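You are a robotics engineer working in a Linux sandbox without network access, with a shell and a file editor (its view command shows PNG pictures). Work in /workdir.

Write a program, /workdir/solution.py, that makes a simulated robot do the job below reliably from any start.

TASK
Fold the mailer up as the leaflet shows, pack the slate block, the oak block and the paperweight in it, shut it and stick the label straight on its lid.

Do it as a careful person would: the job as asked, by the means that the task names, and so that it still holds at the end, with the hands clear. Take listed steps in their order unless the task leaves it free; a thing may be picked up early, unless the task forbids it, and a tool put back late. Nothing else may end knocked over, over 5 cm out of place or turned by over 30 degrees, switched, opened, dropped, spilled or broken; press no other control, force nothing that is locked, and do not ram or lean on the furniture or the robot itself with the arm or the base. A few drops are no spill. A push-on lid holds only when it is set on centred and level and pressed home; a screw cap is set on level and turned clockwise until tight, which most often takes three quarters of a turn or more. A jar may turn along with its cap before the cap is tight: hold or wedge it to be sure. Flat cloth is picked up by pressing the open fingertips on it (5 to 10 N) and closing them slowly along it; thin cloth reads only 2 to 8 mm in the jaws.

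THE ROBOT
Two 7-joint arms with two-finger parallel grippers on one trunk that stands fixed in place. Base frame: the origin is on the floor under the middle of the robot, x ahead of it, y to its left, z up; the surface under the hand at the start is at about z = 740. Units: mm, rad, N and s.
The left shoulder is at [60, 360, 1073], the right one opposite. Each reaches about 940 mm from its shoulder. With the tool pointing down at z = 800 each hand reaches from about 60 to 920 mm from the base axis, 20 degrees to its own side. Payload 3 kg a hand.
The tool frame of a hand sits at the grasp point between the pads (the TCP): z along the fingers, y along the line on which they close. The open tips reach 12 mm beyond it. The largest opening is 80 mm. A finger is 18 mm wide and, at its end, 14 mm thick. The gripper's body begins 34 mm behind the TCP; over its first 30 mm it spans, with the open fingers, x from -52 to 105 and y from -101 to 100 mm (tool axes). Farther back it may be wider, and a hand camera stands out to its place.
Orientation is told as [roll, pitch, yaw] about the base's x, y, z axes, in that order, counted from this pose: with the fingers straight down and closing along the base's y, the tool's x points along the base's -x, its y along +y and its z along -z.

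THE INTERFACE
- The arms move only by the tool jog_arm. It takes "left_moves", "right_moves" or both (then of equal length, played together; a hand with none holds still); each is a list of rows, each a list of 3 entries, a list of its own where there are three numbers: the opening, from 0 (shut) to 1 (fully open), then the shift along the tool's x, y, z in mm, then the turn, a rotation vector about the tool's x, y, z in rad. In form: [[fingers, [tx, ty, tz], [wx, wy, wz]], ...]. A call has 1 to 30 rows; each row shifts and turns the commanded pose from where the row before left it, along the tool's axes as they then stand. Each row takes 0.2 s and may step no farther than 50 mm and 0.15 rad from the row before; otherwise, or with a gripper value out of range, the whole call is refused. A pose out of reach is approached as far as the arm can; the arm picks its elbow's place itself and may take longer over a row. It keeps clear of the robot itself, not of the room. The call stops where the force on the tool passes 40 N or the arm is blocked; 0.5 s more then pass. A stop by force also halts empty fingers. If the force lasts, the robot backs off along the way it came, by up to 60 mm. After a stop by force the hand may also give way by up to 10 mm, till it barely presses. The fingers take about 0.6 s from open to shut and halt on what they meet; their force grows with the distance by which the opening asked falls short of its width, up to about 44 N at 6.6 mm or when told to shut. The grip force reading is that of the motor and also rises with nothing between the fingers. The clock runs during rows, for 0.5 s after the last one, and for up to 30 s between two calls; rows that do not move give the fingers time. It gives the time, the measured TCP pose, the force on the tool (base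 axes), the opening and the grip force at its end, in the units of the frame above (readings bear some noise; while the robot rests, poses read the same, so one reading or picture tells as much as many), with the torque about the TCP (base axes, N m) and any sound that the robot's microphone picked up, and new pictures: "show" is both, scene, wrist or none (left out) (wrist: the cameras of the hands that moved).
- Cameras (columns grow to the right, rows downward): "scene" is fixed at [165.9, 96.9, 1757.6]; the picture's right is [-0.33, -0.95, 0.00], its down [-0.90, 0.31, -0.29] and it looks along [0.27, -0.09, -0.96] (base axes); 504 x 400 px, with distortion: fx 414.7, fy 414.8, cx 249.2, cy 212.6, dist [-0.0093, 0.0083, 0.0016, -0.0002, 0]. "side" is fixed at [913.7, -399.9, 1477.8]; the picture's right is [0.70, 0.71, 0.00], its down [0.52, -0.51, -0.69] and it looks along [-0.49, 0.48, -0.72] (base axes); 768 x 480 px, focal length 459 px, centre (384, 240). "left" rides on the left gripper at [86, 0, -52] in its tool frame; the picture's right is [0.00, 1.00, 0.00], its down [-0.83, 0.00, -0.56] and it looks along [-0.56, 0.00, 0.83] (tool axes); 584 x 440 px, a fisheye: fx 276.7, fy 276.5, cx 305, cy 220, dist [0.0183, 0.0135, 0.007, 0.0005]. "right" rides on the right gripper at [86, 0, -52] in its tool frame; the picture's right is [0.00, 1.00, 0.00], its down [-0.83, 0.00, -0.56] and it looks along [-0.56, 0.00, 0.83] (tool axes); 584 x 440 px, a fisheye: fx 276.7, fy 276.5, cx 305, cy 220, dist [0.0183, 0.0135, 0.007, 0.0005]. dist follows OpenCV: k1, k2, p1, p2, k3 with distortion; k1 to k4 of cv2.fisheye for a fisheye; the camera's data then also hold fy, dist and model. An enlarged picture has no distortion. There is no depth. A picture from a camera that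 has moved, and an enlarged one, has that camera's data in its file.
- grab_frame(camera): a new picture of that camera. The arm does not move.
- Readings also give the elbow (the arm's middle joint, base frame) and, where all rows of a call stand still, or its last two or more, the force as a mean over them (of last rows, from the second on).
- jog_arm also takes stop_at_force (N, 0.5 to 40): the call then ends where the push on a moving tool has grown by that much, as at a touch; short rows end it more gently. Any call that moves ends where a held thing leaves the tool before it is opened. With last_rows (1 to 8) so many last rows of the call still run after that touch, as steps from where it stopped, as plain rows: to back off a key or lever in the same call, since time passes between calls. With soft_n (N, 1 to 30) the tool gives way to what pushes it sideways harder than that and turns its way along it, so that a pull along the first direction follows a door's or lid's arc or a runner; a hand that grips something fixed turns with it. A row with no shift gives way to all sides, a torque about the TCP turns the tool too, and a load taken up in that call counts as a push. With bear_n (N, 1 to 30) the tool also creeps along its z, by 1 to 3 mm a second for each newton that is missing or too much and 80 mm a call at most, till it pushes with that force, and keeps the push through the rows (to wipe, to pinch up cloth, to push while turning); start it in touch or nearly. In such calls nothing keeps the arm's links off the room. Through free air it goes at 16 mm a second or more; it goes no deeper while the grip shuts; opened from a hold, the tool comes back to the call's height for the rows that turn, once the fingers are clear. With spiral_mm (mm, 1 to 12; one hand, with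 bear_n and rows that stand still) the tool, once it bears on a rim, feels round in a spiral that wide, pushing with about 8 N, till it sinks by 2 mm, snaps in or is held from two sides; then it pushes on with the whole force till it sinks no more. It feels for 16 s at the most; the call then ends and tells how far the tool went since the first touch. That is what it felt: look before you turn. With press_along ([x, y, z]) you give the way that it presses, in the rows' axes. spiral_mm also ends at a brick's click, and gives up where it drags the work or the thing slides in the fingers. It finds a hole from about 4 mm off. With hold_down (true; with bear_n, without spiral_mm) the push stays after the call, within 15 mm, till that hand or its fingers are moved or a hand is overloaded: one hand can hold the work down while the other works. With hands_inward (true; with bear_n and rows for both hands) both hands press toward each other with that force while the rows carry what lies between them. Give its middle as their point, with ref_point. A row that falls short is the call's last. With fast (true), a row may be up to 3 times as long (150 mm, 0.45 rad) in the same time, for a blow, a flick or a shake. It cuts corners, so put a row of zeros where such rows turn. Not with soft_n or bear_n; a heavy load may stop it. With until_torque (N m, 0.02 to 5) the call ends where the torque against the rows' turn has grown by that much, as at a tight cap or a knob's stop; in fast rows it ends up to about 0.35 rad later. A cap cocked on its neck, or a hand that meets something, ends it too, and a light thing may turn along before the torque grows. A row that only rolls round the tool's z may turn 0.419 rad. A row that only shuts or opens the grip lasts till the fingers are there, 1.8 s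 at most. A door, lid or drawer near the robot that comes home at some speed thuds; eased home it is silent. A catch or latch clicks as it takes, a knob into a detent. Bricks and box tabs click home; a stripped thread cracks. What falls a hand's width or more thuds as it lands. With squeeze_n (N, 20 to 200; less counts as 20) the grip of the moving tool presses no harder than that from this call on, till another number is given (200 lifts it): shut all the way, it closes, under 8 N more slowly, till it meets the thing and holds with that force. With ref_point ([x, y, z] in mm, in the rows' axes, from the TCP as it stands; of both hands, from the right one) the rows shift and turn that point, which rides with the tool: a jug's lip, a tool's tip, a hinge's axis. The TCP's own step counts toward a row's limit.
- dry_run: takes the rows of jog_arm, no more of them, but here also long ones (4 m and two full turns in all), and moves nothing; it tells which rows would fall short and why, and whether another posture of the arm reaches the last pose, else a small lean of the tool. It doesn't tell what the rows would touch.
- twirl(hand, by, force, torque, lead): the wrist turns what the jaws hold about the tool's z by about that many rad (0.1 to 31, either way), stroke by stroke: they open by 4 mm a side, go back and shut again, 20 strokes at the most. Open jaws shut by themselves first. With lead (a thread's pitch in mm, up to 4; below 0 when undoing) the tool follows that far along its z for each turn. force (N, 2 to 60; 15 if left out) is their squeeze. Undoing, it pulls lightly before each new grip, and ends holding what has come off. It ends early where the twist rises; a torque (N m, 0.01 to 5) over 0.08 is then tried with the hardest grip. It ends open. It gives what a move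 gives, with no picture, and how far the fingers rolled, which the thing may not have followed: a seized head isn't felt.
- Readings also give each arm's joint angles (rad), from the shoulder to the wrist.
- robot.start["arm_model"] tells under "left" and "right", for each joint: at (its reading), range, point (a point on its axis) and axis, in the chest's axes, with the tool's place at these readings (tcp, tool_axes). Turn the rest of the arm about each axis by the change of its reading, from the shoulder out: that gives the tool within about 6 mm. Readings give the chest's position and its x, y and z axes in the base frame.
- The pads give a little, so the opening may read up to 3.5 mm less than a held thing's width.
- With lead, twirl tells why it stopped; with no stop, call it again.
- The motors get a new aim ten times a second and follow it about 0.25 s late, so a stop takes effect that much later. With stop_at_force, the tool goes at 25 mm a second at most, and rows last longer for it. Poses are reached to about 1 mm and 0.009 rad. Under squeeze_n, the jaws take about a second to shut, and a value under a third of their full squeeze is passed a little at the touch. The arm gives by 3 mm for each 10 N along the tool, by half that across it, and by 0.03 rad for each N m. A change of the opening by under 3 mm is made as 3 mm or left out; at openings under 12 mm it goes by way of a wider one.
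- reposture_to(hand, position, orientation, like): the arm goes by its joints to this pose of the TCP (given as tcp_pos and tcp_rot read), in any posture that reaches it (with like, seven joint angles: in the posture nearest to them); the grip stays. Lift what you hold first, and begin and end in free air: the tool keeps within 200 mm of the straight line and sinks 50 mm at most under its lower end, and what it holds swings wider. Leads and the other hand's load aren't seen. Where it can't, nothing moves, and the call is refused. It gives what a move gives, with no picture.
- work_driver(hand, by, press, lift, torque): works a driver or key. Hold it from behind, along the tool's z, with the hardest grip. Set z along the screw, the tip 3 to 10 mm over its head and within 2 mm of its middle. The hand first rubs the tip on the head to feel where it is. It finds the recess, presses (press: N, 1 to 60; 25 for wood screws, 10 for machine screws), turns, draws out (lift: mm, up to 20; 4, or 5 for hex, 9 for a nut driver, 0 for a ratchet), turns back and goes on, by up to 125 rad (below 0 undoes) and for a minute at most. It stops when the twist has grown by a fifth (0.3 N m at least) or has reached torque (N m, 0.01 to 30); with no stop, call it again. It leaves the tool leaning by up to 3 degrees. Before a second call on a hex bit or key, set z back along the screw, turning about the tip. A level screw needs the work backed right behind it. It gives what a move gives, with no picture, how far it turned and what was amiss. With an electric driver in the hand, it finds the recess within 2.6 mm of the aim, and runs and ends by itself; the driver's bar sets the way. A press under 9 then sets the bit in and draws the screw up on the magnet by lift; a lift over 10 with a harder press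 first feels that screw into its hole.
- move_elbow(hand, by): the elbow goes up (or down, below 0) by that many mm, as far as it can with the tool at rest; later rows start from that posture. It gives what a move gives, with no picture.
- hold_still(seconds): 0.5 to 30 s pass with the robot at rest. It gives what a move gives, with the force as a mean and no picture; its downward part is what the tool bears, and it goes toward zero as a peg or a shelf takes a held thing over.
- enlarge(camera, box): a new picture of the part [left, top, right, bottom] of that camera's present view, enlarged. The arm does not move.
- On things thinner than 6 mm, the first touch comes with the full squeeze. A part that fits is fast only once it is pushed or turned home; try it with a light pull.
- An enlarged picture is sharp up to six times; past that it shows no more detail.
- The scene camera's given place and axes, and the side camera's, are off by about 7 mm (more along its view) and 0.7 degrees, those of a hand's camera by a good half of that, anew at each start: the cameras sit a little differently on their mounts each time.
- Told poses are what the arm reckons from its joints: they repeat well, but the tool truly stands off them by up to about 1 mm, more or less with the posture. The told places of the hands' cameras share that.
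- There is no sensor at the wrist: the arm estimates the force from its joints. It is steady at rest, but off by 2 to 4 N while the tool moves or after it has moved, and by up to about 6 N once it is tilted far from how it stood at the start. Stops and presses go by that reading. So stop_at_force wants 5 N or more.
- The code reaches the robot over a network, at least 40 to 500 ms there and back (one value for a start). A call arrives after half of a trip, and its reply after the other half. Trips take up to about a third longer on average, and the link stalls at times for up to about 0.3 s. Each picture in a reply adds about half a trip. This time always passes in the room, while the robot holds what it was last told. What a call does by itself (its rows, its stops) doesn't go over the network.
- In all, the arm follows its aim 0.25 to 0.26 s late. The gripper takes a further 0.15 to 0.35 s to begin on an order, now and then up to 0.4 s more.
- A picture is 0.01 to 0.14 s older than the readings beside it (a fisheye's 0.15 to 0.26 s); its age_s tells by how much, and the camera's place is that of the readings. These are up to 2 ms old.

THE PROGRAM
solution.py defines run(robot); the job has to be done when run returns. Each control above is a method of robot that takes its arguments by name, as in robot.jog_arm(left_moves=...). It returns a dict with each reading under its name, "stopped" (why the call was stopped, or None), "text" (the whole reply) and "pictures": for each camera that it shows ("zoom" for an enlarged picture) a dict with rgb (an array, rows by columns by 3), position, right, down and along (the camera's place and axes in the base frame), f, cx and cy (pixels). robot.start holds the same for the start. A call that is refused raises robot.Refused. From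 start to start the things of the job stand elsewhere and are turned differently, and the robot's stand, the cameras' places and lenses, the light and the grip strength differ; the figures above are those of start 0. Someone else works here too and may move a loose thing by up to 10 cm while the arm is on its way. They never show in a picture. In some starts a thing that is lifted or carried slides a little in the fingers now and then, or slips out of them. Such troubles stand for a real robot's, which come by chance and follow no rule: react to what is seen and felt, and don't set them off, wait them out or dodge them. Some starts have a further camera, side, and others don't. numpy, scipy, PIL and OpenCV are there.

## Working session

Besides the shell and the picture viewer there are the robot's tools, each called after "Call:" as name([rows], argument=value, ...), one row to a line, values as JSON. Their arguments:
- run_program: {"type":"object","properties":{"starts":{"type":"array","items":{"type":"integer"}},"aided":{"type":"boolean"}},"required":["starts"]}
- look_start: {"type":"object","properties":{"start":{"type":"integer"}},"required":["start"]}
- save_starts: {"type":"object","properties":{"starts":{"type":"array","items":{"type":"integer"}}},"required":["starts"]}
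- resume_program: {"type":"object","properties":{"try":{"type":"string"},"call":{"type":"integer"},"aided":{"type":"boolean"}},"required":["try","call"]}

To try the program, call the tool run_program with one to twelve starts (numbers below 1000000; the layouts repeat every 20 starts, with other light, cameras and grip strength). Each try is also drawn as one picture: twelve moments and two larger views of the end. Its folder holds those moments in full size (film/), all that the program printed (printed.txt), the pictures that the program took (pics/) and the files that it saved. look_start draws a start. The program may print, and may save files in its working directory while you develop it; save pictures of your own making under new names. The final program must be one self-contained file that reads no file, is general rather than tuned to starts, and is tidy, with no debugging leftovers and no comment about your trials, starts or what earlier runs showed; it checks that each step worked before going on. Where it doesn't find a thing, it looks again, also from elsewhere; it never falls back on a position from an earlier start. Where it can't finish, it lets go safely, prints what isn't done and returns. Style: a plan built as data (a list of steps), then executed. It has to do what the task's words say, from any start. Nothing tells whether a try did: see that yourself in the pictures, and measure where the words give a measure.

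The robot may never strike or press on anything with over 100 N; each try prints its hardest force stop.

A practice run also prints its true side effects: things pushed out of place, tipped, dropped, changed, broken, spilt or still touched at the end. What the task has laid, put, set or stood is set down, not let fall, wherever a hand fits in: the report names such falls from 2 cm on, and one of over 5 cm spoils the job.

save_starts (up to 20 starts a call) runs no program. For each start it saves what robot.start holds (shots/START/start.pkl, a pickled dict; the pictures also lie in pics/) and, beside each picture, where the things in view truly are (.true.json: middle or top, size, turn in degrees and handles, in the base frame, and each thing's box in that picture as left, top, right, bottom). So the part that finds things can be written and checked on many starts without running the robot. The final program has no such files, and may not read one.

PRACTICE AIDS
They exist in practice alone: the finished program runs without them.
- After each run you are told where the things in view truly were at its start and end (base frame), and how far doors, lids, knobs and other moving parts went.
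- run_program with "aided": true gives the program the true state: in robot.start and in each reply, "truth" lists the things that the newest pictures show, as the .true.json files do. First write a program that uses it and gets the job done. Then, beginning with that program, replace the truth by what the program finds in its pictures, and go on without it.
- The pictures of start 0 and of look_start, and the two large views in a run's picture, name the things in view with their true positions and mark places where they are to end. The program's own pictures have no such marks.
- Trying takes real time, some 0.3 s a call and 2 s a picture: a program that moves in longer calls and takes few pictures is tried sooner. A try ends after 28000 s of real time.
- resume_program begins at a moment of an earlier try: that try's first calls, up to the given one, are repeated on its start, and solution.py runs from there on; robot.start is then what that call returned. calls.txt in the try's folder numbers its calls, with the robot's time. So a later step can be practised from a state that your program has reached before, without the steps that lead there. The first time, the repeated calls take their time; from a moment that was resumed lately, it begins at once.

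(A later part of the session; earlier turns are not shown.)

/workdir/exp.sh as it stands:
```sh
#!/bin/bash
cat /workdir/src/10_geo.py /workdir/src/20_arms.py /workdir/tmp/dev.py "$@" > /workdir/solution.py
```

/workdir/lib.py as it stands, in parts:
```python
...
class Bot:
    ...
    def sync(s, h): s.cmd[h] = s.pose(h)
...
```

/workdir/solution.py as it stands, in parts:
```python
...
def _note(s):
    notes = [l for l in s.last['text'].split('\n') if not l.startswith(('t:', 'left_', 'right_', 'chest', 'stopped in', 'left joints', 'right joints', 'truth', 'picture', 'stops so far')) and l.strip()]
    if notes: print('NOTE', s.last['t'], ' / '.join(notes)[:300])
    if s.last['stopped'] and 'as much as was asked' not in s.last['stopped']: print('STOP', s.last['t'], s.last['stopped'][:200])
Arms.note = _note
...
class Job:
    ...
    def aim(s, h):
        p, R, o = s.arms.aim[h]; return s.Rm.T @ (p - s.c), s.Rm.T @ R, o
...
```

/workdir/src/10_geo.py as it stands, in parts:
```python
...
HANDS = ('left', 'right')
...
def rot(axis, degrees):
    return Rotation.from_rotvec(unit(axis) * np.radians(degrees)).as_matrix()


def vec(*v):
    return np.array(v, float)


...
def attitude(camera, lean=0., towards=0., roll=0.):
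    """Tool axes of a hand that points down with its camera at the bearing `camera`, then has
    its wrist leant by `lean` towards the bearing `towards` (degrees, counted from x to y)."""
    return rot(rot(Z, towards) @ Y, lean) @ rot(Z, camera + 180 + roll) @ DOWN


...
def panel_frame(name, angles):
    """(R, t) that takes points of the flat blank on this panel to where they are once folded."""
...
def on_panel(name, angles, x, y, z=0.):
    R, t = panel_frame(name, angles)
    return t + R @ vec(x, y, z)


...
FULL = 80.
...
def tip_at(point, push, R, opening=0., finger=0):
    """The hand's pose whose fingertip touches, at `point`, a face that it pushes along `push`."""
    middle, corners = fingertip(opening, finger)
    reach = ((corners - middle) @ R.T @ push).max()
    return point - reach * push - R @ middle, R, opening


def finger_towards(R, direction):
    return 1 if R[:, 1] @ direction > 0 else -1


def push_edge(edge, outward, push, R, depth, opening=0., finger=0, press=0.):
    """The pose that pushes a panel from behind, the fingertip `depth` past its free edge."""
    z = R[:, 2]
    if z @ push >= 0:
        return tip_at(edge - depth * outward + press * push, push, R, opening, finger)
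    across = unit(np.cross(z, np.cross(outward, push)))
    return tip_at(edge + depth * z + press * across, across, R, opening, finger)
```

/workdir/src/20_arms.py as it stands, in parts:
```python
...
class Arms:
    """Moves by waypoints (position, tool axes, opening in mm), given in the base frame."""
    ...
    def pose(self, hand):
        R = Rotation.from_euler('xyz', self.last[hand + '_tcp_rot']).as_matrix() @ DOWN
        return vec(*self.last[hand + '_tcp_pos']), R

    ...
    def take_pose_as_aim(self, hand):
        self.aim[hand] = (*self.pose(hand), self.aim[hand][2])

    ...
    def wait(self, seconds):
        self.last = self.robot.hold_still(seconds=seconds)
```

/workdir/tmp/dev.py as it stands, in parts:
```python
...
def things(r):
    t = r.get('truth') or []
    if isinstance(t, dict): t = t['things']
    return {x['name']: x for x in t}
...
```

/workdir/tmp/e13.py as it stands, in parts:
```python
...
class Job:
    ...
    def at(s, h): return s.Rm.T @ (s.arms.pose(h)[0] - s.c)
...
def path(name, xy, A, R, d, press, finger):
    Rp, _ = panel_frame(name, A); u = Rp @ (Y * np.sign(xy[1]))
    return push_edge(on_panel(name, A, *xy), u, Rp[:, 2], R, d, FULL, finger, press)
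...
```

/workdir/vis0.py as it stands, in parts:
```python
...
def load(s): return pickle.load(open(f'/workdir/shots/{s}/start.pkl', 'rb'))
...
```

View /workdir/runs/021_start8/film.png

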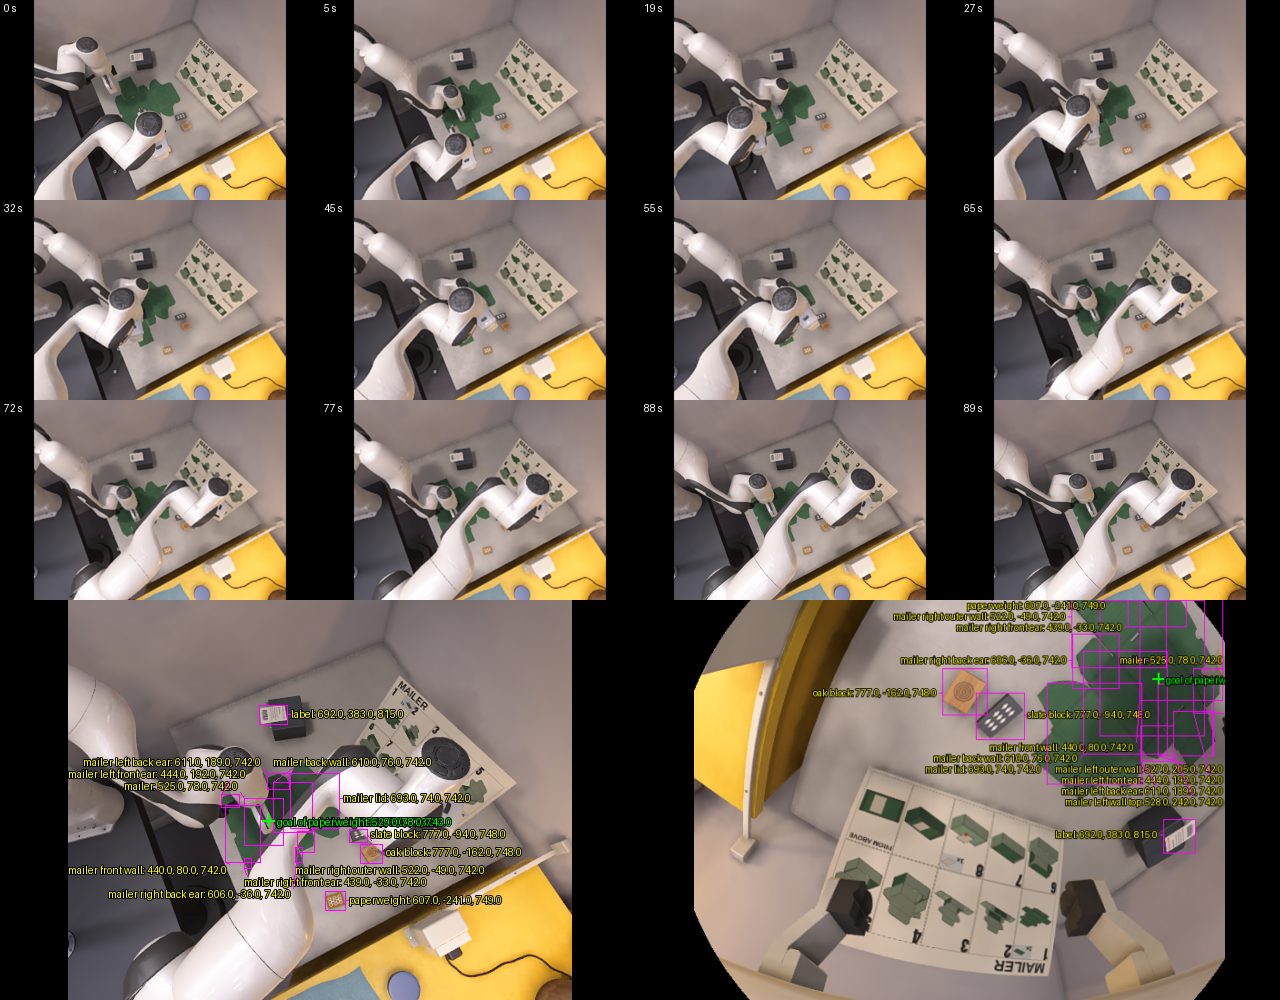

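```bash
cd /workdir; python3 - <<'E'
from vis0 import *
r=load(8); print(r.keys())
m=r['arm_model']
for h in ('left','right'):
    print(h, m[h].keys() if isinstance(m[h],dict) else type(m[h]))
    print(json.dumps(m[h],default=lambda o:np.array(o).tolist()))
for s in range(20):
    r=load(s); print(s, np.round(r['left_joint angles'],2), np.round(r['left_tcp_pos']), np.round(r['right_joint angles'],2), np.round(r['right_tcp_pos']), r.get('chest position'))
E
```

```text
dict_keys(['stopped', 'text', 't', 'left_tcp_pos', 'left_tcp_rot', 'left_wrist_force', 'left_ft_torque', 'left_gripper_width', 'left_grasp_force', 'left_joint angles', 'left_elbow', 'right_tcp_pos', 'right_tcp_rot', 'right_wrist_force', 'right_ft_torque', 'right_gripper_width', 'right_grasp_force', 'right_joint angles', 'right_elbow', 'chest position', 'chest axes', 'pictures', 'arm_model'])
left dict_keys(['at', 'range', 'point', 'axis', 'slides', 'tcp', 'tool_axes'])
{"at": [0.25115, -0.19391, 0.10036, 2.49669, 0.02601, 0.83811, 0.33231], "range": [[-2.86234, 2.86234], [-1.72788, 1.72788], [-2.86234, 2.86234], [0.10472, 3.03687], [-2.86234, 2.86234], [-0.57596, 3.12414], [-3.64774, 2.07694]], "point": [[60.0, 360.0, 0.0], [60.0, 360.0, 0.0], [1.0, 375.1, 310.1], [77.0, 347.1, 325.9], [398.3, 234.0, 130.3], [398.3, 234.0, 130.3], [481.4, 205.3, 23.3]], "axis": [[0.0, 0.0, -1.0], [0.2486, 0.9686, 0.0], [0.1867, -0.0479, -0.9813], [0.3425, 0.9393, 0.0193], [-0.7027, 0.2425, 0.6689], [0.3262, 0.9453, 0.0], [0.0, 0.0, 1.0]], "slides": [false, false, false, false, false, false, false], "tcp": [481.4, 205.3, -76.7], "tool_axes": [[-1.0, -0.0001, 0.0], [-0.0001, 1.0, 0.0], [0.0, 0.0, -1.0]]}
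right dict_keys(['at', 'range', 'point', 'axis', 'slides', 'tcp', 'tool_axes'])
{"at": [0.30107, -0.0356, 0.07645, 2.11656, 0.00209, 1.06413, 0.37664], "range": [[-2.86234, 2.86234], [-1.72788, 1.72788], [-2.86234, 2.86234], [0.10472, 3.03687], [-2.86234, 2.86234], [-0.57596, 3.12414], [-3.64774, 2.07694]], "point": [[60.0, -360.0, 0.0], [60.0, -360.0, 0.0], [49.3, -363.3, 315.8], [125.9, -332.9, 318.7], [475.0, -194.9, 203.1], [475.0, -194.9, 203.1], [556.5, -162.8, 95.8]], "axis": [[0.0, 0.0, 1.0], [-0.2965, 0.955, 0.0], [-0.0339, -0.0105, 0.9994], [-0.3684, 0.9296, -0.0027], [0.8117, 0.3203, -0.4884], [-0.3675, 0.93, -0.0008], [-0.0031, -0.0021, -1.0]], "slides": [false, false, false, false, false, false, false], "tcp": [556.2, -163.0, -4.2], "tool_axes": [[-1.0, 0.0004, 0.0031], [0.0003, 1.0, -0.0021], [-0.0031, -0.0021, -1.0]]}
0 [ 0.01 -0.2   0.08  2.48  0.02  0.86  0.08] [ 510.  319. 1005.] [ 0.31 -0.15  0.1   2.4   0.02  0.88  0.39] [ 494. -174. 1011.] [0.2, 0.1, 1073.1]
1 [ 0.01 -0.18  0.08  2.32  0.02  1.01  0.08] [ 538.  313. 1057.] [ 0.23 -0.07  0.09  2.16  0.01  1.05  0.31] [ 557. -198. 1067.] [-0.0, 0.0, 1073.1]
2 [ 0.12  0.14  0.1   1.91 -0.02  1.09  0.23] [ 637.  228. 1064.] [ 0.08  0.1   0.03  2.14 -0.    0.9   0.11] [ 611. -302. 1000.] [0.1, 0.0, 1073.0]
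3 [-0.   -0.37  0.09  2.57  0.04  0.95  0.06] [ 468.  321. 1032.] [ 0.76 -0.18 -0.    2.33 -0.    1.    0.75] [ 409.  -33. 1053.] [-0.0, 0.0, 1073.1]
4 [ 0.21 -0.06  0.1   2.21  0.01  1.    0.31] [ 552.  198. 1047.] [ 0.28 -0.09  0.09  2.36  0.01  0.88  0.36] [ 516. -183. 1006.] [-0.2, -0.1, 1073.0]
5 [ 0.05 -0.3   0.07  2.44  0.03  1.    0.1 ] [ 497.  305. 1056.] [ 0.23  0.07  0.09  2.12 -0.01  0.95  0.32] [ 584. -187. 1018.] [0.0, -0.0, 1073.1]
6 [ 0.09  0.06 -0.02  2.08  0.    1.01  0.07] [ 616.  321. 1043.] [ 0.16  0.04  0.09  2.24 -0.    0.86  0.25] [ 574. -232.  990.] [0.0, -0.0, 1073.0]
7 [ 0.1  -0.5   0.12  2.54  0.06  1.1   0.17] [ 441.  272. 1082.] [ 0.29  0.01  0.07  2.06 -0.    1.08  0.36] [ 574. -164. 1072.] [-0.0, -0.1, 1072.9]
8 [ 0.25 -0.19  0.1   2.5   0.03  0.84  0.33] [482. 205. 996.] [ 0.3  -0.04  0.08  2.12  0.    1.06  0.38] [ 556. -163. 1069.] [-0.0, -0.1, 1073.1]
9 [ 0.04 -0.36  0.08  2.67  0.04  0.83  0.09] [452. 312. 993.] [ 0.25  0.31  0.09  1.79 -0.03  1.04  0.35] [ 661. -153. 1018.] [-0.1, -0.1, 1072.9]
10 [ 0.11 -0.29  0.14  2.49  0.05  0.94  0.22] [ 482.  249. 1032.] [ 0.14  0.07  0.08  1.98 -0.01  1.09  0.22] [ 618. -237. 1070.] [0.0, 0.0, 1073.0]
11 [-0.18 -0.18  0.02  2.53  0.    0.8  -0.17] [498. 433. 981.] [ 0.57  0.29  0.08  1.86 -0.03  0.99  0.66] [ 562.   13. 1005.] [0.0, -0.0, 1073.1]
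12 [ 0.07 -0.03  0.04  2.15  0.    1.01  0.11] [ 588.  300. 1051.] [ 0.11  0.16  0.05  1.99 -0.01  1.    0.17] [ 639. -268. 1027.] [-0.1, 0.1, 1073.0]
13 [ 0.12 -0.14  0.09  2.46  0.02  0.82  0.2 ] [513. 263. 988.] [ 0.24  0.17  0.09  1.97 -0.02  1.    0.34] [ 620. -171. 1026.] [0.1, 0.2, 1073.0]
14 [ 0.01 -0.03 -0.    2.09  0.    1.08  0.  ] [ 598.  356. 1077.] [ 0.27 -0.03  0.08  2.13  0.    1.04  0.35] [ 562. -178. 1061.] [0.0, 0.0, 1073.0]
15 [ 0.14  0.21  0.08  2.01 -0.02  0.92  0.24] [635. 230. 993.] [ 0.17  0.24  0.08  1.85 -0.02  1.05  0.26] [ 659. -213. 1035.] [0.0, -0.1, 1073.0]
16 [ 0.12  0.14  0.09  2.   -0.02  1.01  0.22] [ 630.  240. 1032.] [ 0.26 -0.05  0.08  2.27  0.    0.92  0.34] [ 541. -189. 1017.] [0.0, 0.0, 1073.2]
17 [ 0.1   0.02  0.03  2.18 -0.    0.94  0.13] [ 591.  291. 1022.] [ 0.18  0.07  0.09  2.17 -0.01  0.91  0.27] [ 585. -216. 1004.] [0.0, 0.1, 1072.9]
18 [0.09 0.08 0.   2.03 0.   1.03 0.1 ] [ 625.  306. 1048.] [ 0.31 -0.02  0.14  2.15  0.    1.    0.46] [ 540. -125. 1047.] [-0.1, -0.0, 1072.9]
19 [ 0.09  0.16  0.05  2.02 -0.01  0.96  0.15] [ 636.  276. 1010.] [ 0.14 -0.02  0.07  2.36  0.    0.8   0.22] [ 545. -253.  977.] [0.2, 0.1, 1073.0]
```

```bash
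cd /workdir; cat > kin.py <<'E'
"""offline arm model: FK/IK and capsule clearances (base frame)"""
import numpy as np, pickle
from scipy.spatial.transform import Rotation
_m = pickle.load(open('/workdir/shots/8/start.pkl','rb'))['arm_model']
CH = np.array([0,0,1073.])
def _rv(a,t):
    K=np.array([[0,-a[2],a[1]],[a[2],0,-a[0]],[-a[1],a[0],0]]); return np.eye(3)+np.sin(t)*K+(1-np.cos(t))*K@K
class Arm:
    def __init__(s,h):
        m=_m[h]; s.h=h; s.at=np.array(m['at']); s.rng=np.array(m['range']); s.P=np.array(m['point'])+CH
        s.A=np.array(m['axis']); s.A/=np.linalg.norm(s.A,axis=1)[:,None]; s.tcp=np.array(m['tcp'])+CH; s.R=np.array(m['tool_axes']).T
        s.q=s.at.copy(); s.rest=np.array([.15,-.05,.05,2.2,0,1.,.2])
    def fk(s,q):
        R=np.eye(3); t=np.zeros(3); P=[];A=[]
        for i in range(7):
            p=R@s.P[i]+t; a=R@s.A[i]; P.append(p); A.append(a)
            Q=_rv(a,q[i]-s.at[i]); R=Q@R; t=Q@(t-p)+p
        return R@s.tcp+t,R@s.R,np.array(P),np.array(A)
    def ik(s,p,R,q=None,it=12,pull=.05):
        q=(s.q if q is None else q).copy()
        for k in range(it):
            x,Q,P,A=s.fk(q); e=np.r_[(p-x)/300,Rotation.from_matrix(R@Q.T).as_rotvec()]
            J=np.vstack([np.cross(A,x-P).T/300,A.T])
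            free=np.ones(7)
            for _ in range(3):
                Jf=J*free; Ji=Jf.T@np.linalg.inv(Jf@Jf.T+1e-4*np.eye(6))
                lo=np.maximum(0,s.rng[:,0]+.3-q); hi=np.maximum(0,q-s.rng[:,1]+.3)
                dq=Ji@e+(np.eye(7)-Ji@Jf)@(free*(pull*(s.rest-q)+.5*(lo-hi)))*(k<it-3)
                bad=((q+dq>s.rng[:,1])|(q+dq<s.rng[:,0]))&(free>0)
                if not bad.any(): break
                free[bad]=0
            q=np.clip(q+dq*min(1,.3/(abs(dq).max()+1e-9)),*s.rng.T)
        x,Q,_,_=s.fk(q); s.err=(np.linalg.norm(x-p),np.degrees(Rotation.from_matrix(R@Q.T).magnitude())); s.q=q
        return q
    def goto(s,p,R,n=None):
        x,Q,_,_=s.fk(s.q); w=Rotation.from_matrix(Q.T@R).as_rotvec(); n=n or max(1,int(max(np.linalg.norm(p-x)/45,np.linalg.norm(w)/.145))+1)
        for k in range(1,n+1): s.ik(x+(p-x)*k/n,Q@Rotation.from_rotvec(w*k/n).as_matrix())
        return s.q
    def capsules(s,q=None):
        x,R,P,A=s.fk(s.q if q is None else q); z=R[:,2]; W=P[4]; o=x-207*z; a6=A[5]*SIDE[s.h]
        f=(P[3]-W); a5=A[4]*np.sign(A[4]@f)
        return {'upper':(P[0],P[3],65),'fore':(W+200*a5,P[3],62),'plate':(W+90*a6+10*a5,W+50*a6+200*a5,35),'hub':(W-0*a6,W+80*a6,52),
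                'l6':(W,o,48),'l7':(o-36*z,o+62*z,47),'body':(x-66*z-72*R[:,1],x-66*z+72*R[:,1],31),'cam':(x-60*z+93*R[:,0],x-100*z+35*R[:,0],18),'bb':(x-62*z-32*R[:,0],x-62*z,23)}
SIDE={'left':1,'right':1}
def segd(a,b,c,d):
    t=np.linspace(0,1,15)[:,None]; p=a+(b-a)*t; u=d-c; k=np.clip((p-c)@u/(u@u+1e-9),0,1)[:,None]
    return np.linalg.norm(p-c-k*u,axis=1).min()
def between(L,R):
    return sorted((segd(*a[:2],*b[:2])-a[2]-b[2],i,j) for i,a in L.capsules().items() for j,b in R.capsules().items())
def lowest(a): return min((min(c[0][2],c[1][2])-c[2]-740,k) for k,c in a.capsules().items() if k not in ('body','cam','bb'))
E
cat > tmp/d2.py <<'E'
import sys; sys.path.insert(0,'/workdir')
from chk import *
from kin import *
np.set_printoptions(precision=2)
Rm=rot(Z,-90)
for X0,Y0 in ((330,150),(470,70),(540,70)):
    c=vec(X0,Y0,740); print('SITE',X0,Y0)
    def t(h,p,R,tag):
        a=Arm(h); s=1 if h=='right' else -1
        a.goto(c+Rm@vec(250*s,-60,220),Rm@attitude(-90)); a.goto(c+Rm@vec(*p),Rm@R); print(f'{tag:28s}',h,a.q,np.round(a.err,1),'low %.0f %s'%lowest(a))
    t('right',(80,0,35),attitude(180,55,0),'ear push')
    t('right',(140,40,35),attitude(180,55,0),'ear hook')
    t('left',(-80,0,35),attitude(0,55,180),'ear push')
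    t('right',(240,-20,25),attitude(180,35,0),'flap')
    t('left',(-240,-20,25),attitude(0,35,180),'flap')
    t('right',(70,25,110),attitude(160,55,-20),'wing')
    t('left',(-70,25,110),attitude(20,55,200),'wing')
    t('left',(-55,-52,58),attitude(180,35,180),'pinch')
    t('right',(55,-52,58),attitude(0,35,0),'pinch')
    t('left',(-25,36,18),attitude(-90,33,90),'hold')
E
python3 tmp/d2.py
```

```text
SITE 330 150
ear push                     right [0.56 0.51 0.31 2.38 2.3  0.66 0.12] [0. 0.] low 71 l7
ear hook                     right [0.4  0.49 0.3  2.43 2.11 0.71 0.16] [0. 0.] low 71 l7
ear push                     left [ 0.06  0.32 -0.02  2.8   1.6   0.97  0.03] [0. 0.] low 71 l7
flap                         right [0.52 0.32 0.23 2.66 2.15 0.45 0.18] [0. 0.] low 97 l7
flap                         left [ 1.53 -0.5  -2.12  2.96  0.31  0.27  0.68] [0. 0.] low 97 l7
wing                         right [0.74 0.3  0.21 2.4  2.73 0.52 0.14] [0. 0.] low 146 l7
wing                         left [ 1.7  -0.91 -2.28  3.04 -0.91 -0.31  2.06] [2.8 0.3] low 82 hub
pinch                        left [ 1.49 -1.16 -2.24  2.97 -1.87  0.47 -0.46] [0. 0.] low 110 hub
pinch                        right [ 1.37  0.42 -0.2   2.34  2.16  0.34 -2.46] [0. 0.] low 130 l7
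hold                         left [0.33 0.42 0.12 2.46 0.26 0.81 0.21] [0. 0.] low 93 l7
SITE 470 70
ear push                     right [0.21 0.59 0.33 2.24 1.79 0.67 0.34] [0. 0.] low 71 l7
ear hook                     right [0.09 0.6  0.3  2.23 1.61 0.73 0.4 ] [0. 0.] low 71 l7
ear push                     left [0.03 0.49 0.19 2.41 1.57 0.84 0.3 ] [0. 0.] low 71 l7
flap                         right [0.15 0.41 0.22 2.48 1.51 0.49 0.46] [0. 0.] low 97 l7
flap                         left [-0.05  0.37  0.04  2.55  1.25  0.63  0.38] [0. 0.] low 97 l7
wing                         right [0.38 0.38 0.25 2.29 2.21 0.55 0.4 ] [0. 0.] low 146 l7
wing                         left [0.17 0.25 0.14 2.51 1.94 0.74 0.42] [0. 0.] low 146 l7
pinch                        left [ 0.33  0.29  0.18  2.56  1.61  0.48 -2.6 ] [0. 0.] low 130 l7
pinch                        right [ 0.48  0.45  0.33  2.31  1.67  0.29 -2.44] [0. 0.] low 130 l7
hold                         left [0.3  0.72 0.17 1.87 0.15 1.09 0.35] [0. 0.] low 93 l7
SITE 540 70
ear push                     right [0.12 0.7  0.38 2.06 1.58 0.63 0.5 ] [0. 0.] low 71 l7
ear hook                     right [0.02 0.71 0.33 2.02 1.42 0.71 0.56] [0. 0.] low 71 l7
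ear push                     left [-0.04  0.6   0.23  2.21  1.43  0.83  0.44] [0. 0.] low 71 l7
flap                         right [0.08 0.51 0.23 2.31 1.28 0.49 0.64] [0. 0.] low 97 l7
flap                         left [-0.09  0.47  0.07  2.35  1.11  0.66  0.54] [0. 0.] low 97 l7
wing                         right [0.28 0.5  0.29 2.1  2.01 0.5  0.53] [0. 0.] low 146 l7
wing                         left [0.1  0.37 0.18 2.31 1.8  0.7  0.53] [0. 0.] low 146 l7
pinch                        left [ 0.01  0.42  0.43  2.4   1.31  0.41 -2.42] [0. 0.] low 130 l7
pinch                        right [-0.32  0.86  0.83  2.3  -0.5   0.01 -0.83] [0. 0.] low 130 l7
hold                         left [0.29 0.87 0.14 1.57 0.12 1.24 0.34] [0. 0.] low 93 l7
```

```bash
cd /workdir; cat > fake.py <<'E'
"""runs solution.py on a kinematic stand-in; prints the least arm-arm clearance of each call"""
import sys, numpy as np
from kin import *
DOWN=np.diag([-1.,1.,-1.])
class Fake:
    class Refused(Exception): pass
    def __init__(s, site=(470,90,-90), lim=30):
        s.arm={h:Arm(h) for h in ('left','right')}; s.t=0; s.w={h:79.9 for h in s.arm}; s.site=site; s.n=0; s.lim=lim
        s.aim={h:a.fk(a.q)[:2] for h,a in s.arm.items()}; s.start=s.reply()
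    def reply(s, stopped=None):
        r={'t':round(s.t,1),'stopped':stopped,'text':'','pictures':{},'truth':[{'name':'mailer','centre':[s.site[0],s.site[1],741],'yaw':s.site[2],'tilt':0}]}
        for h,a in s.arm.items():
            p,R,_,_=a.fk(a.q); r[h+'_tcp_pos']=p; r[h+'_tcp_rot']=Rotation.from_matrix(R@DOWN).as_euler('xyz'); r[h+'_wrist_force']=np.zeros(3); r[h+'_gripper_width']=s.w[h]; r[h+'_joint angles']=a.q; r[h+'_grasp_force']=0
        return r
    def hold_still(s,seconds): s.t+=seconds; s.n+=1; return s.reply()
    def jog_arm(s,left_moves=None,right_moves=None,stop_at_force=None,**kw):
        M={h:m for h,m in (('left',left_moves),('right',right_moves)) if m}; n=len(next(iter(M.values()))); s.n+=1
        if stop_at_force: n=(n+1)//2
        worst=(999,); low=(999,); err=0; jl=9; q6=9
        for i in range(n):
            for h,m in M.items():
                p,R=s.aim[h]; g,d,w=m[i]; assert np.linalg.norm(d)<=50 and np.linalg.norm(w)<=.15
                s.aim[h]=p+R@d,R@Rotation.from_rotvec(w).as_matrix(); a=s.arm[h]; a.ik(*s.aim[h],it=6); s.w[h]=g*79.9
                err=max(err,a.err[0],a.err[1]); low=min(low,(*lowest(a),h)); jl=min(jl,(a.q-a.rng[:,0]).min(),(a.rng[:,1]-a.q).min()); q6=min(q6,a.q[5])
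            worst=min(worst,(*between(*s.arm.values())[0],i))
        s.t+=.2*n+.7
        if worst[0]<s.lim or err>1 or jl<.1 or low[0]<30 or q6<.25: print(f'   !! call {s.n} t={s.t:.0f} gap {worst[0]:.0f} {worst[1:]} err {err:.1f} limit {jl:.2f} q6 {q6:.2f} low {low[0]:.0f} {low[1:]}')
        return s.reply('as much as was asked' if stop_at_force else None)
if __name__=='__main__':
    G={}; exec(open('solution.py').read(),G)
    G['log']=lambda a,t: print(t,end='; ')
    G['run'](Fake(tuple(map(float,sys.argv[1:4])) or (470,90,-90)))
E
python3 fake.py
```

```text
down; dragged;    !! call 6 t=9 gap 70 ('cam', 'body', 4) err 0.0 limit 0.34 q6 0.22 low 98 ('l7', 'left')
hold;    !! call 9 t=13 gap 79 ('cam', 'body', 0) err 0.0 limit 0.47 q6 0.19 low 110 ('l7', 'right')
   !! call 10 t=14 gap 80 ('cam', 'body', 0) err 0.0 limit 0.54 q6 0.19 low 111 ('l7', 'right')
   !! call 11 t=16 gap 72 ('cam', 'body', 3) err 0.0 limit 0.54 q6 0.19 low 111 ('l7', 'right')
dz,dy 0.7979711991870773 3.9284297855601835e-05
deeper;    !! call 13 t=18 gap 62 ('cam', 'body', 4) err 0.0 limit 0.56 q6 0.20 low 111 ('l7', 'right')
pre;    !! call 14 t=21 gap 52 ('cam', 'body', 10) err 0.0 limit 0.56 q6 0.22 low 113 ('l7', 'right')
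lift;    !! call 15 t=24 gap 54 ('cam', 'body', 0) err 0.0 limit 0.54 q6 0.20 low 111 ('l7', 'right')
rest;    !! call 16 t=26 gap 64 ('cam', 'body', 4) err 0.0 limit 0.55 q6 0.20 low 111 ('l7', 'right')
pre2;    !! call 17 t=28 gap 51 ('cam', 'body', 7) err 0.0 limit 0.56 q6 0.22 low 115 ('l7', 'right')
30;    !! call 18 t=30 gap 46 ('cam', 'body', 2) err 0.0 limit 0.52 q6 0.21 low 143 ('l7', 'right')
60;    !! call 19 t=34 gap 24 ('cam', 'body', 13) err 0.0 limit 0.51 q6 0.11 low 152 ('l7', 'right')
130;    !! call 20 t=35 gap 20 ('cam', 'body', 2) err 0.0 limit 0.60 q6 0.10 low 144 ('l7', 'right')
141;    !! call 22 t=47 gap 23 ('cam', 'body', 0) err 0.0 limit 0.47 q6 0.10 low 150 ('l7', 'right')
front done;    !! call 24 t=52 gap 59 ('l7', 'plate', 15) err 64.0 limit 0.27 q6 0.27 low 113 ('l7', 'left')
hold;    !! call 27 t=56 gap 73 ('l7', 'plate', 2) err 69.0 limit 0.39 q6 1.25 low 175 ('l7', 'right')
   !! call 28 t=57 gap 73 ('l7', 'plate', 0) err 80.2 limit 0.39 q6 1.22 low 178 ('l7', 'right')
   !! call 29 t=59 gap 71 ('l7', 'plate', 3) err 79.3 limit 0.39 q6 1.22 low 177 ('l7', 'right')
dz,dy 64.86412572059321 -11.553174610838141
   !! call 30 t=60 gap 66 ('l7', 'plate', 3) err 78.8 limit 0.39 q6 1.23 low 176 ('l7', 'right')
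pre;    !! call 31 t=63 gap 60 ('l7', 'plate', 8) err 71.9 limit 0.39 q6 1.14 low 176 ('l7', 'right')
10;    !! call 32 t=65 gap 52 ('l7', 'plate', 3) err 26.9 limit 0.39 q6 1.20 low 179 ('l7', 'right')
20;    !! call 33 t=67 gap 54 ('l7', 'plate', 0) err 16.2 limit 0.39 q6 1.32 low 221 ('l7', 'right')
30;    !! call 34 t=69 gap 85 ('l7', 'plate', 0) err 3.2 limit 0.38 q6 1.25 low 253 ('l7', 'right')
45;    !! call 35 t=72 gap 83 ('l7', 'plate', 5) err 82.5 limit 0.43 q6 1.09 low 235 ('l7', 'right')
rest; 
```

```bash
cd /workdir
cat > tmp/base.py <<'E'
TABLE = 740.
class Job:
    def __init__(s, robot):
        s.arms = Arms(robot); s.robot = robot; s.locate()
    def locate(s):
        m = things(s.arms.last)['mailer']; s.c = vec(*m['centre'][:2], TABLE); s.Rm = rot(Z, m['yaw'])
    def W(s, w):
        p, R, o = (*w, None, None)[:3]
        return (None if p is None else s.c + s.Rm @ p, None if R is None else s.Rm @ R, o)
    def go(s, step=45., left=None, right=None, **kw):
        r = s.arms.go({h: [s.W(w) for w in (p if isinstance(p, list) else [p])] for h, p in (('left', left), ('right', right)) if p is not None}, step, **kw)
        if 'out of reach' in s.arms.last['text'] or (r and not kw.get('stop_at_force')): s.log('ABORT'); raise Abort()
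        return r
    def aim(s, h):
        p, R, o = s.arms.aim[h]; return s.Rm.T @ (p - s.c), s.Rm.T @ R, o
    def at(s, h): return s.Rm.T @ (s.arms.pose(h)[0] - s.c)
    def log(s, t): log(s.arms, t)
    def q(s): print('   q', *(f"{h[0]}{np.round(s.arms.last[h + '_joint angles'], 2).tolist()}" for h in HANDS))
class Abort(Exception): pass
def sh(w, *d): return (w[0] + vec(*d), *w[1:])
HAND = {1: 'right', -1: 'left'}
def home(s): return (vec(280 * s, -30, 230), attitude(-90), FULL)
def hold(j, h, w, n=12):
    j.go(3, **{h: sh(w, 0, 0, -6)}, stop_at_force=5)
    j.go(2, **{h: sh(j.aim(h), 0, 0, -n / 2.5)})
def path(name, xy, A, R, d, press, finger):
    Rp, _ = panel_frame(name, A); u = Rp @ (Y * np.sign(xy[1]))
    return push_edge(on_panel(name, A, *xy), u, Rp[:, 2], R, d, FULL, finger, press)
def run(robot):
    try: main(Job(robot))
    except Abort: pass
def drag(j, x, y):
    w = tip_at(vec(0, 0, 3), -Z, attitude(-90), FULL)
    j.go(left=[sh(w, 0, 0, 120), sh(w, 0, 0, 6)], right=home(1))
    hold(j, 'left', w, 10); j.log('down'); z = j.aim('left')[0][2]
    j.c = vec(x, y, TABLE); j.Rm = rot(Z, -90)
    j.go(8, left=(vec(0, 0, z), attitude(-90)), turn=.04); j.log('dragged')
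    j.go(left=sh(w, 0, 0, 40)); j.locate()
def front(j):
    a = j.arms
    w = tip_at(vec(-30, 30, 3), -Z, attitude(-90, 33, 90), FULL)
    R = attitude(-115); f = finger_towards(R, -X)
    def F(al, pr=None):
        return path('front', (np.interp(al, [40, 100], [35, 72]), -118.3), {'front': al}, attitude(np.interp(al, [50, 90], [-115, -90]), np.interp(al, [40, 80], [0, 10]), -90),
                    np.interp(al, [40, 80], [8, 12]), np.interp(al, [30, 70, 90], [6, 4, 1.5]) if pr is None else pr, f)
    j.go(left=[sh(w, 0, 0, 30), sh(w, 0, 0, 6)])
    hold(j, 'left', w, 20); j.log('hold')
    j.go(right=[sh(F(0, -8), 0, 0, 100), F(0, -8)]); j.q()
    j.go(3, right=F(0)); j.log('pre')
    j.go(4, right=[F(x) for x in (10, 20, 30)]); j.log(30)
    j.go(6, right=[F(x) for x in (40, 50, 60)]); j.log(60)
    j.go(10, right=[F(x) for x in range(70, 131, 10)]); j.log(130)
    j.go(4, right=F(141)); a.wait(8); j.log(141); j.q()
    j.go(14, right=[F(x) for x in range(125, 64, -15)] + [sh(F(65), 0, -10, 0), sh(F(65), 0, -10, 60)]); j.log('front done')
    j.go(left=[sh(w, 0, 0, 30), sh(w, 0, 0, 100), home(-1)], right=[(None,), (None,), home(1)]); j.locate()
def tuck(j):
    w = tip_at(vec(10, 0, 3), -Z, attitude(-90), FULL)
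    R = attitude(-115); f = finger_towards(R, X)
    def P(al, d, pr, x=-35, R=R, bend=1.):
        k = min(al, 15) / 15 * bend
        return path('tuck', (x, 280), {'back': al, 'lid': 9 * k, 'tuck': 3.5 * k}, R, d, pr, f)
    j.go(left=[(vec(-200, 260, 130), R), sh(P(0, 0, -8), 0, 0, 60), sh(P(0, 0, -8), 0, 0, 6)], right=[sh(w, 0, 0, 130), sh(w, 0, 0, 60), sh(w, 0, 0, 6)]); j.q()
    j.go(3, right=sh(w, 0, 0, -6), stop_at_force=5)
    j.go(right=[(None,)] * 4, bear_n=14, hold_down=True); j.arms.take_pose_as_aim('right'); j.log('hold')
    j.go(2, left=sh(P(0, 0, -8), 0, 0, -5), stop_at_force=5); dz = j.at('left')[2] - P(0, 0, -8)[0][2] + .3
    j.go(left=sh(P(0, 0, -8), 0, 0, dz))
    j.go(2, left=sh(P(0, 0, 8), 0, 0, dz), stop_at_force=5); dy = j.at('left')[1] - P(0, 0, 0)[0][1]; print('dz,dy', dz, dy)
    Q = lambda *k, **kw: sh(P(*k, **kw), 0, dy, dz)
    j.go(2, left=Q(0, 0, 4)); j.log('pre')
    for al in (10, 20, 30, 45):
        j.go(8, left=[Q(x, 0, 4) for x in (al - 6, al - 3, al)]); j.log(al)
    j.go(15, left=[Q(35, 0, 3), Q(27, 0, 2, bend=.5), Q(20, 0, 0, bend=.2), Q(19, 0, -12, bend=0)]); j.log('rest')
    j.go(right=[sh(w, 0, 0, 130), home(1)], show='both')
E
cat > tmp/e14.py <<'E'
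def main(j):
    drag(j, 280, 150); front(j); tuck(j)
E
./exp.sh tmp/base.py tmp/e14.py; sed -i 's/ or q6<.25//' fake.py; python3 fake.py 280 150 -90
```

```text
   !! call 1 t=3 gap 107 ('body', 'body', 7) err 0.0 limit 0.02 q6 -0.06 low 119 ('l7', 'left')
down; dragged;    !! call 5 t=7 gap 132 ('l7', 'body', 0) err 0.0 limit 0.05 q6 0.06 low 153 ('l7', 'left')
hold;    !! call 9 t=14 gap 76 ('cam', 'body', 8) err 0.0 limit 0.04 q6 0.14 low 102 ('l7', 'right')
   q l[0.24, 0.39, 0.24, 2.6, 0.26, 0.69, 0.24] r[1.41, 0.46, 0.01, 2.54, -0.04, 0.14, 1.89]
pre; 30; 60; 130;    !! call 14 t=25 gap 30 ('cam', 'body', 2) err 0.0 limit 0.42 q6 0.20 low 147 ('l7', 'right')
141;    q l[0.24, 0.39, 0.24, 2.6, 0.26, 0.69, 0.24] r[1.18, 0.32, -0.13, 2.58, -0.6, 0.2, 1.64]
front done;    !! call 17 t=40 gap 56 ('cam', 'body', 1) err 17.7 limit 0.00 q6 0.41 low 122 ('l7', 'left')
   !! call 18 t=43 gap 9 ('fore', 'fore', 13) err 3.4 limit 0.00 q6 0.39 low 116 ('l7', 'left')
   q l[-1.9, -1.0, 2.18, 2.06, 1.22, 0.83, -0.94] r[0.94, 0.58, 0.18, 2.19, -0.27, 0.39, 1.34]
   !! call 19 t=44 gap 6 ('fore', 'fore', 1) err 0.0 limit 0.75 q6 0.38 low 113 ('l7', 'right')
   !! call 20 t=46 gap 4 ('fore', 'fore', 3) err 0.0 limit 0.78 q6 0.37 low 113 ('l7', 'right')
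hold;    !! call 21 t=47 gap -17 ('fore', 'fore', 2) err 0.0 limit 0.63 q6 0.86 low 111 ('l7', 'left')
   !! call 22 t=48 gap -20 ('fore', 'fore', 0) err 0.0 limit 0.62 q6 0.92 low 111 ('l7', 'left')
   !! call 23 t=49 gap -28 ('fore', 'fore', 3) err 0.0 limit 0.58 q6 0.93 low 111 ('l7', 'left')
dz,dy 0.8000000000003411 -3.999866748927161e-08
   !! call 24 t=50 gap -30 ('fore', 'fore', 1) err 0.0 limit 0.58 q6 0.96 low 111 ('l7', 'left')
pre;    !! call 25 t=53 gap -30 ('fore', 'fore', 0) err 0.0 limit 0.59 q6 0.97 low 119 ('l7', 'left')
10;    !! call 26 t=55 gap -6 ('fore', 'fore', 0) err 0.0 limit 0.74 q6 0.92 low 177 ('l7', 'left')
20; 30; 45; rest;    !! call 30 t=65 gap 118 ('fore', 'l7', 2) err 0.0 limit 0.07 q6 0.45 low 156 ('l7', 'right')
```

Call:
run_program(starts=[9], aided=true)

```text
start 9: the program ran to its end; ended at 8 s after 4 calls; force stops 1, the hardest at 40 N; side effects: gift mailer is still touched; picture: runs/022_start9/film.png
truly, at the start (base frame, mm): mailer middle [356.0, 194.0, 741.0], turned -97.0 degrees; slate block middle [605.0, -1.0, 748.0], turned -135.0 degrees; mailer inside top [360.0, 193.0, 743.0], turned -97.0 degrees; oak block middle [422.0, -135.0, 748.0], turned 94.0 degrees; paperweight middle [514.0, -164.0, 749.0], turned 42.0 degrees; label middle [448.0, 459.0, 815.0], turned -52.0 degrees; mailer left back ear middle [453.0, 295.0, 741.0], turned to 0.0 degrees (shut 90.0, open 0.0); mailer left outer wall middle [372.0, 320.0, 741.0], turned to -0.0 degrees (shut 90.0, open 0.0); mailer left wall top middle [377.0, 356.0, 741.0], turned to -0.0 degrees (shut 90.0, open 0.0); mailer left lid wing middle [536.0, 278.0, 741.0], turned to 0.0 degrees (shut 90.0, open 0.0); mailer left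 inner wall middle [381.0, 392.0, 741.0], turned to -0.0 degrees (shut 90.0, open 0.0); label feeder middle [480.0, 484.0, 777.0], turned -52.0 degrees; mailer back wall middle [441.0, 183.0, 741.0], turned to -0.0 degrees (shut 90.0, open 0.0); mailer lid middle [523.0, 172.0, 741.0], turned to -0.0 degrees (shut 90.0, open 0.0); mailer left front ear middle [288.0, 316.0, 741.0], turned to -0.0 degrees (shut 90.0, open 0.0); silver polish tin lid middle [505.0, -400.0, 879.0], turned -90.0 degrees
truly, at the end (base frame, mm): mailer middle [349.0, 190.0, 741.0], turned -97.0 degrees; slate block middle [605.0, -1.0, 748.0], turned -135.0 degrees; mailer inside top [353.0, 189.0, 743.0], turned -97.0 degrees; oak block middle [422.0, -135.0, 748.0], turned 94.0 degrees; paperweight middle [514.0, -164.0, 749.0], turned 42.0 degrees; label middle [448.0, 459.0, 815.0], turned -52.0 degrees; mailer front wall middle [265.0, 200.0, 742.0], turned to 0.1 degrees (shut 90.0, open 0.0); mailer back wall middle [434.0, 180.0, 741.0], turned to -0.0 degrees (shut 90.0, open 0.0); mailer right outer wall middle [334.0, 63.0, 742.0], turned to 0.0 degrees (shut 90.0, open 0.0); mailer left outer wall middle [364.0, 316.0, 742.0], turned to 0.0 degrees (shut 90.0, open 0.0); mailer right front ear middle [253.0, 88.0, 742.0], turned to 0.0 degrees (shut 90.0, open 0.0); mailer left front ear middle [280.0, 311.0, 742.0], turned to 0.0 degrees (shut 90.0, open 0.0); mailer right back ear middle [419.0, 68.0, 742.0], turned to 0.0 degrees (shut 90.0, open 0.0); mailer left back ear middle [446.0, 292.0, 742.0], turned to 0.0 degrees (shut 90.0, open 0.0); mailer right wall top middle [330.0, 27.0, 742.0], turned to -0.0 degrees (shut 90.0, open 0.0); mailer left wall top middle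 [369.0, 352.0, 742.0], turned to -0.0 degrees (shut 90.0, open 0.0)
truly, parts that move: mailer left back ear turns from 90 (shut) to 0 (open) degrees: 0 at the start, 0 to 0 on the way, 0 at the end; mailer left outer wall turns from 90 (shut) to 0 (open) degrees: -0 at the start, -0 to -0 on the way, 0 at the end; mailer left wall top turns from 90 (shut) to 0 (open) degrees: -0 at the start, -0 to -0 on the way, -0 at the end; mailer left lid wing turns from 90 (shut) to 0 (open) degrees: 0 at the start, 0 to 0 on the way, 0 at the end; mailer left inner wall turns from 90 (shut) to 0 (open) degrees: -0 at the start, -0 to -0 on the way, -0 at the end; mailer back wall turns from 90 (shut) to 0 (open) degrees: -0 at the start, -0 to -0 on the way, -0 at the end; mailer lid turns from 90 (shut) to 0 (open) degrees: -0 at the start, -0 to -0 on the way, -0 at the end; mailer left front ear turns from 90 (shut) to 0 (open) degrees: -0 at the start, -0 to -0 on the way, 0 at the end
down t=6.0 [] m[357.0, 194.0, 741.0],-97.0,0 l:F[-2.6  1.2 14.1] e[0.7 0.3 3.6] r:F[-0.3  0.7  0.3] e[-0.2 -0.6  0.3]
STOP 7.6 stopped in row 4 (left hand): the force on the tool passed its limit at 40 N (the readings are from after the stop); the commanded pose is now the measured one
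ABORT t=7.6 [] m[349.0, 190.0, 741.0],-97.0,0 l:F[ 1.4 -0.3  1.7] e[0. 0. 0.] r:F[ 0.7  2.  -0.3] e[-0.  -0.9  0.1]
```

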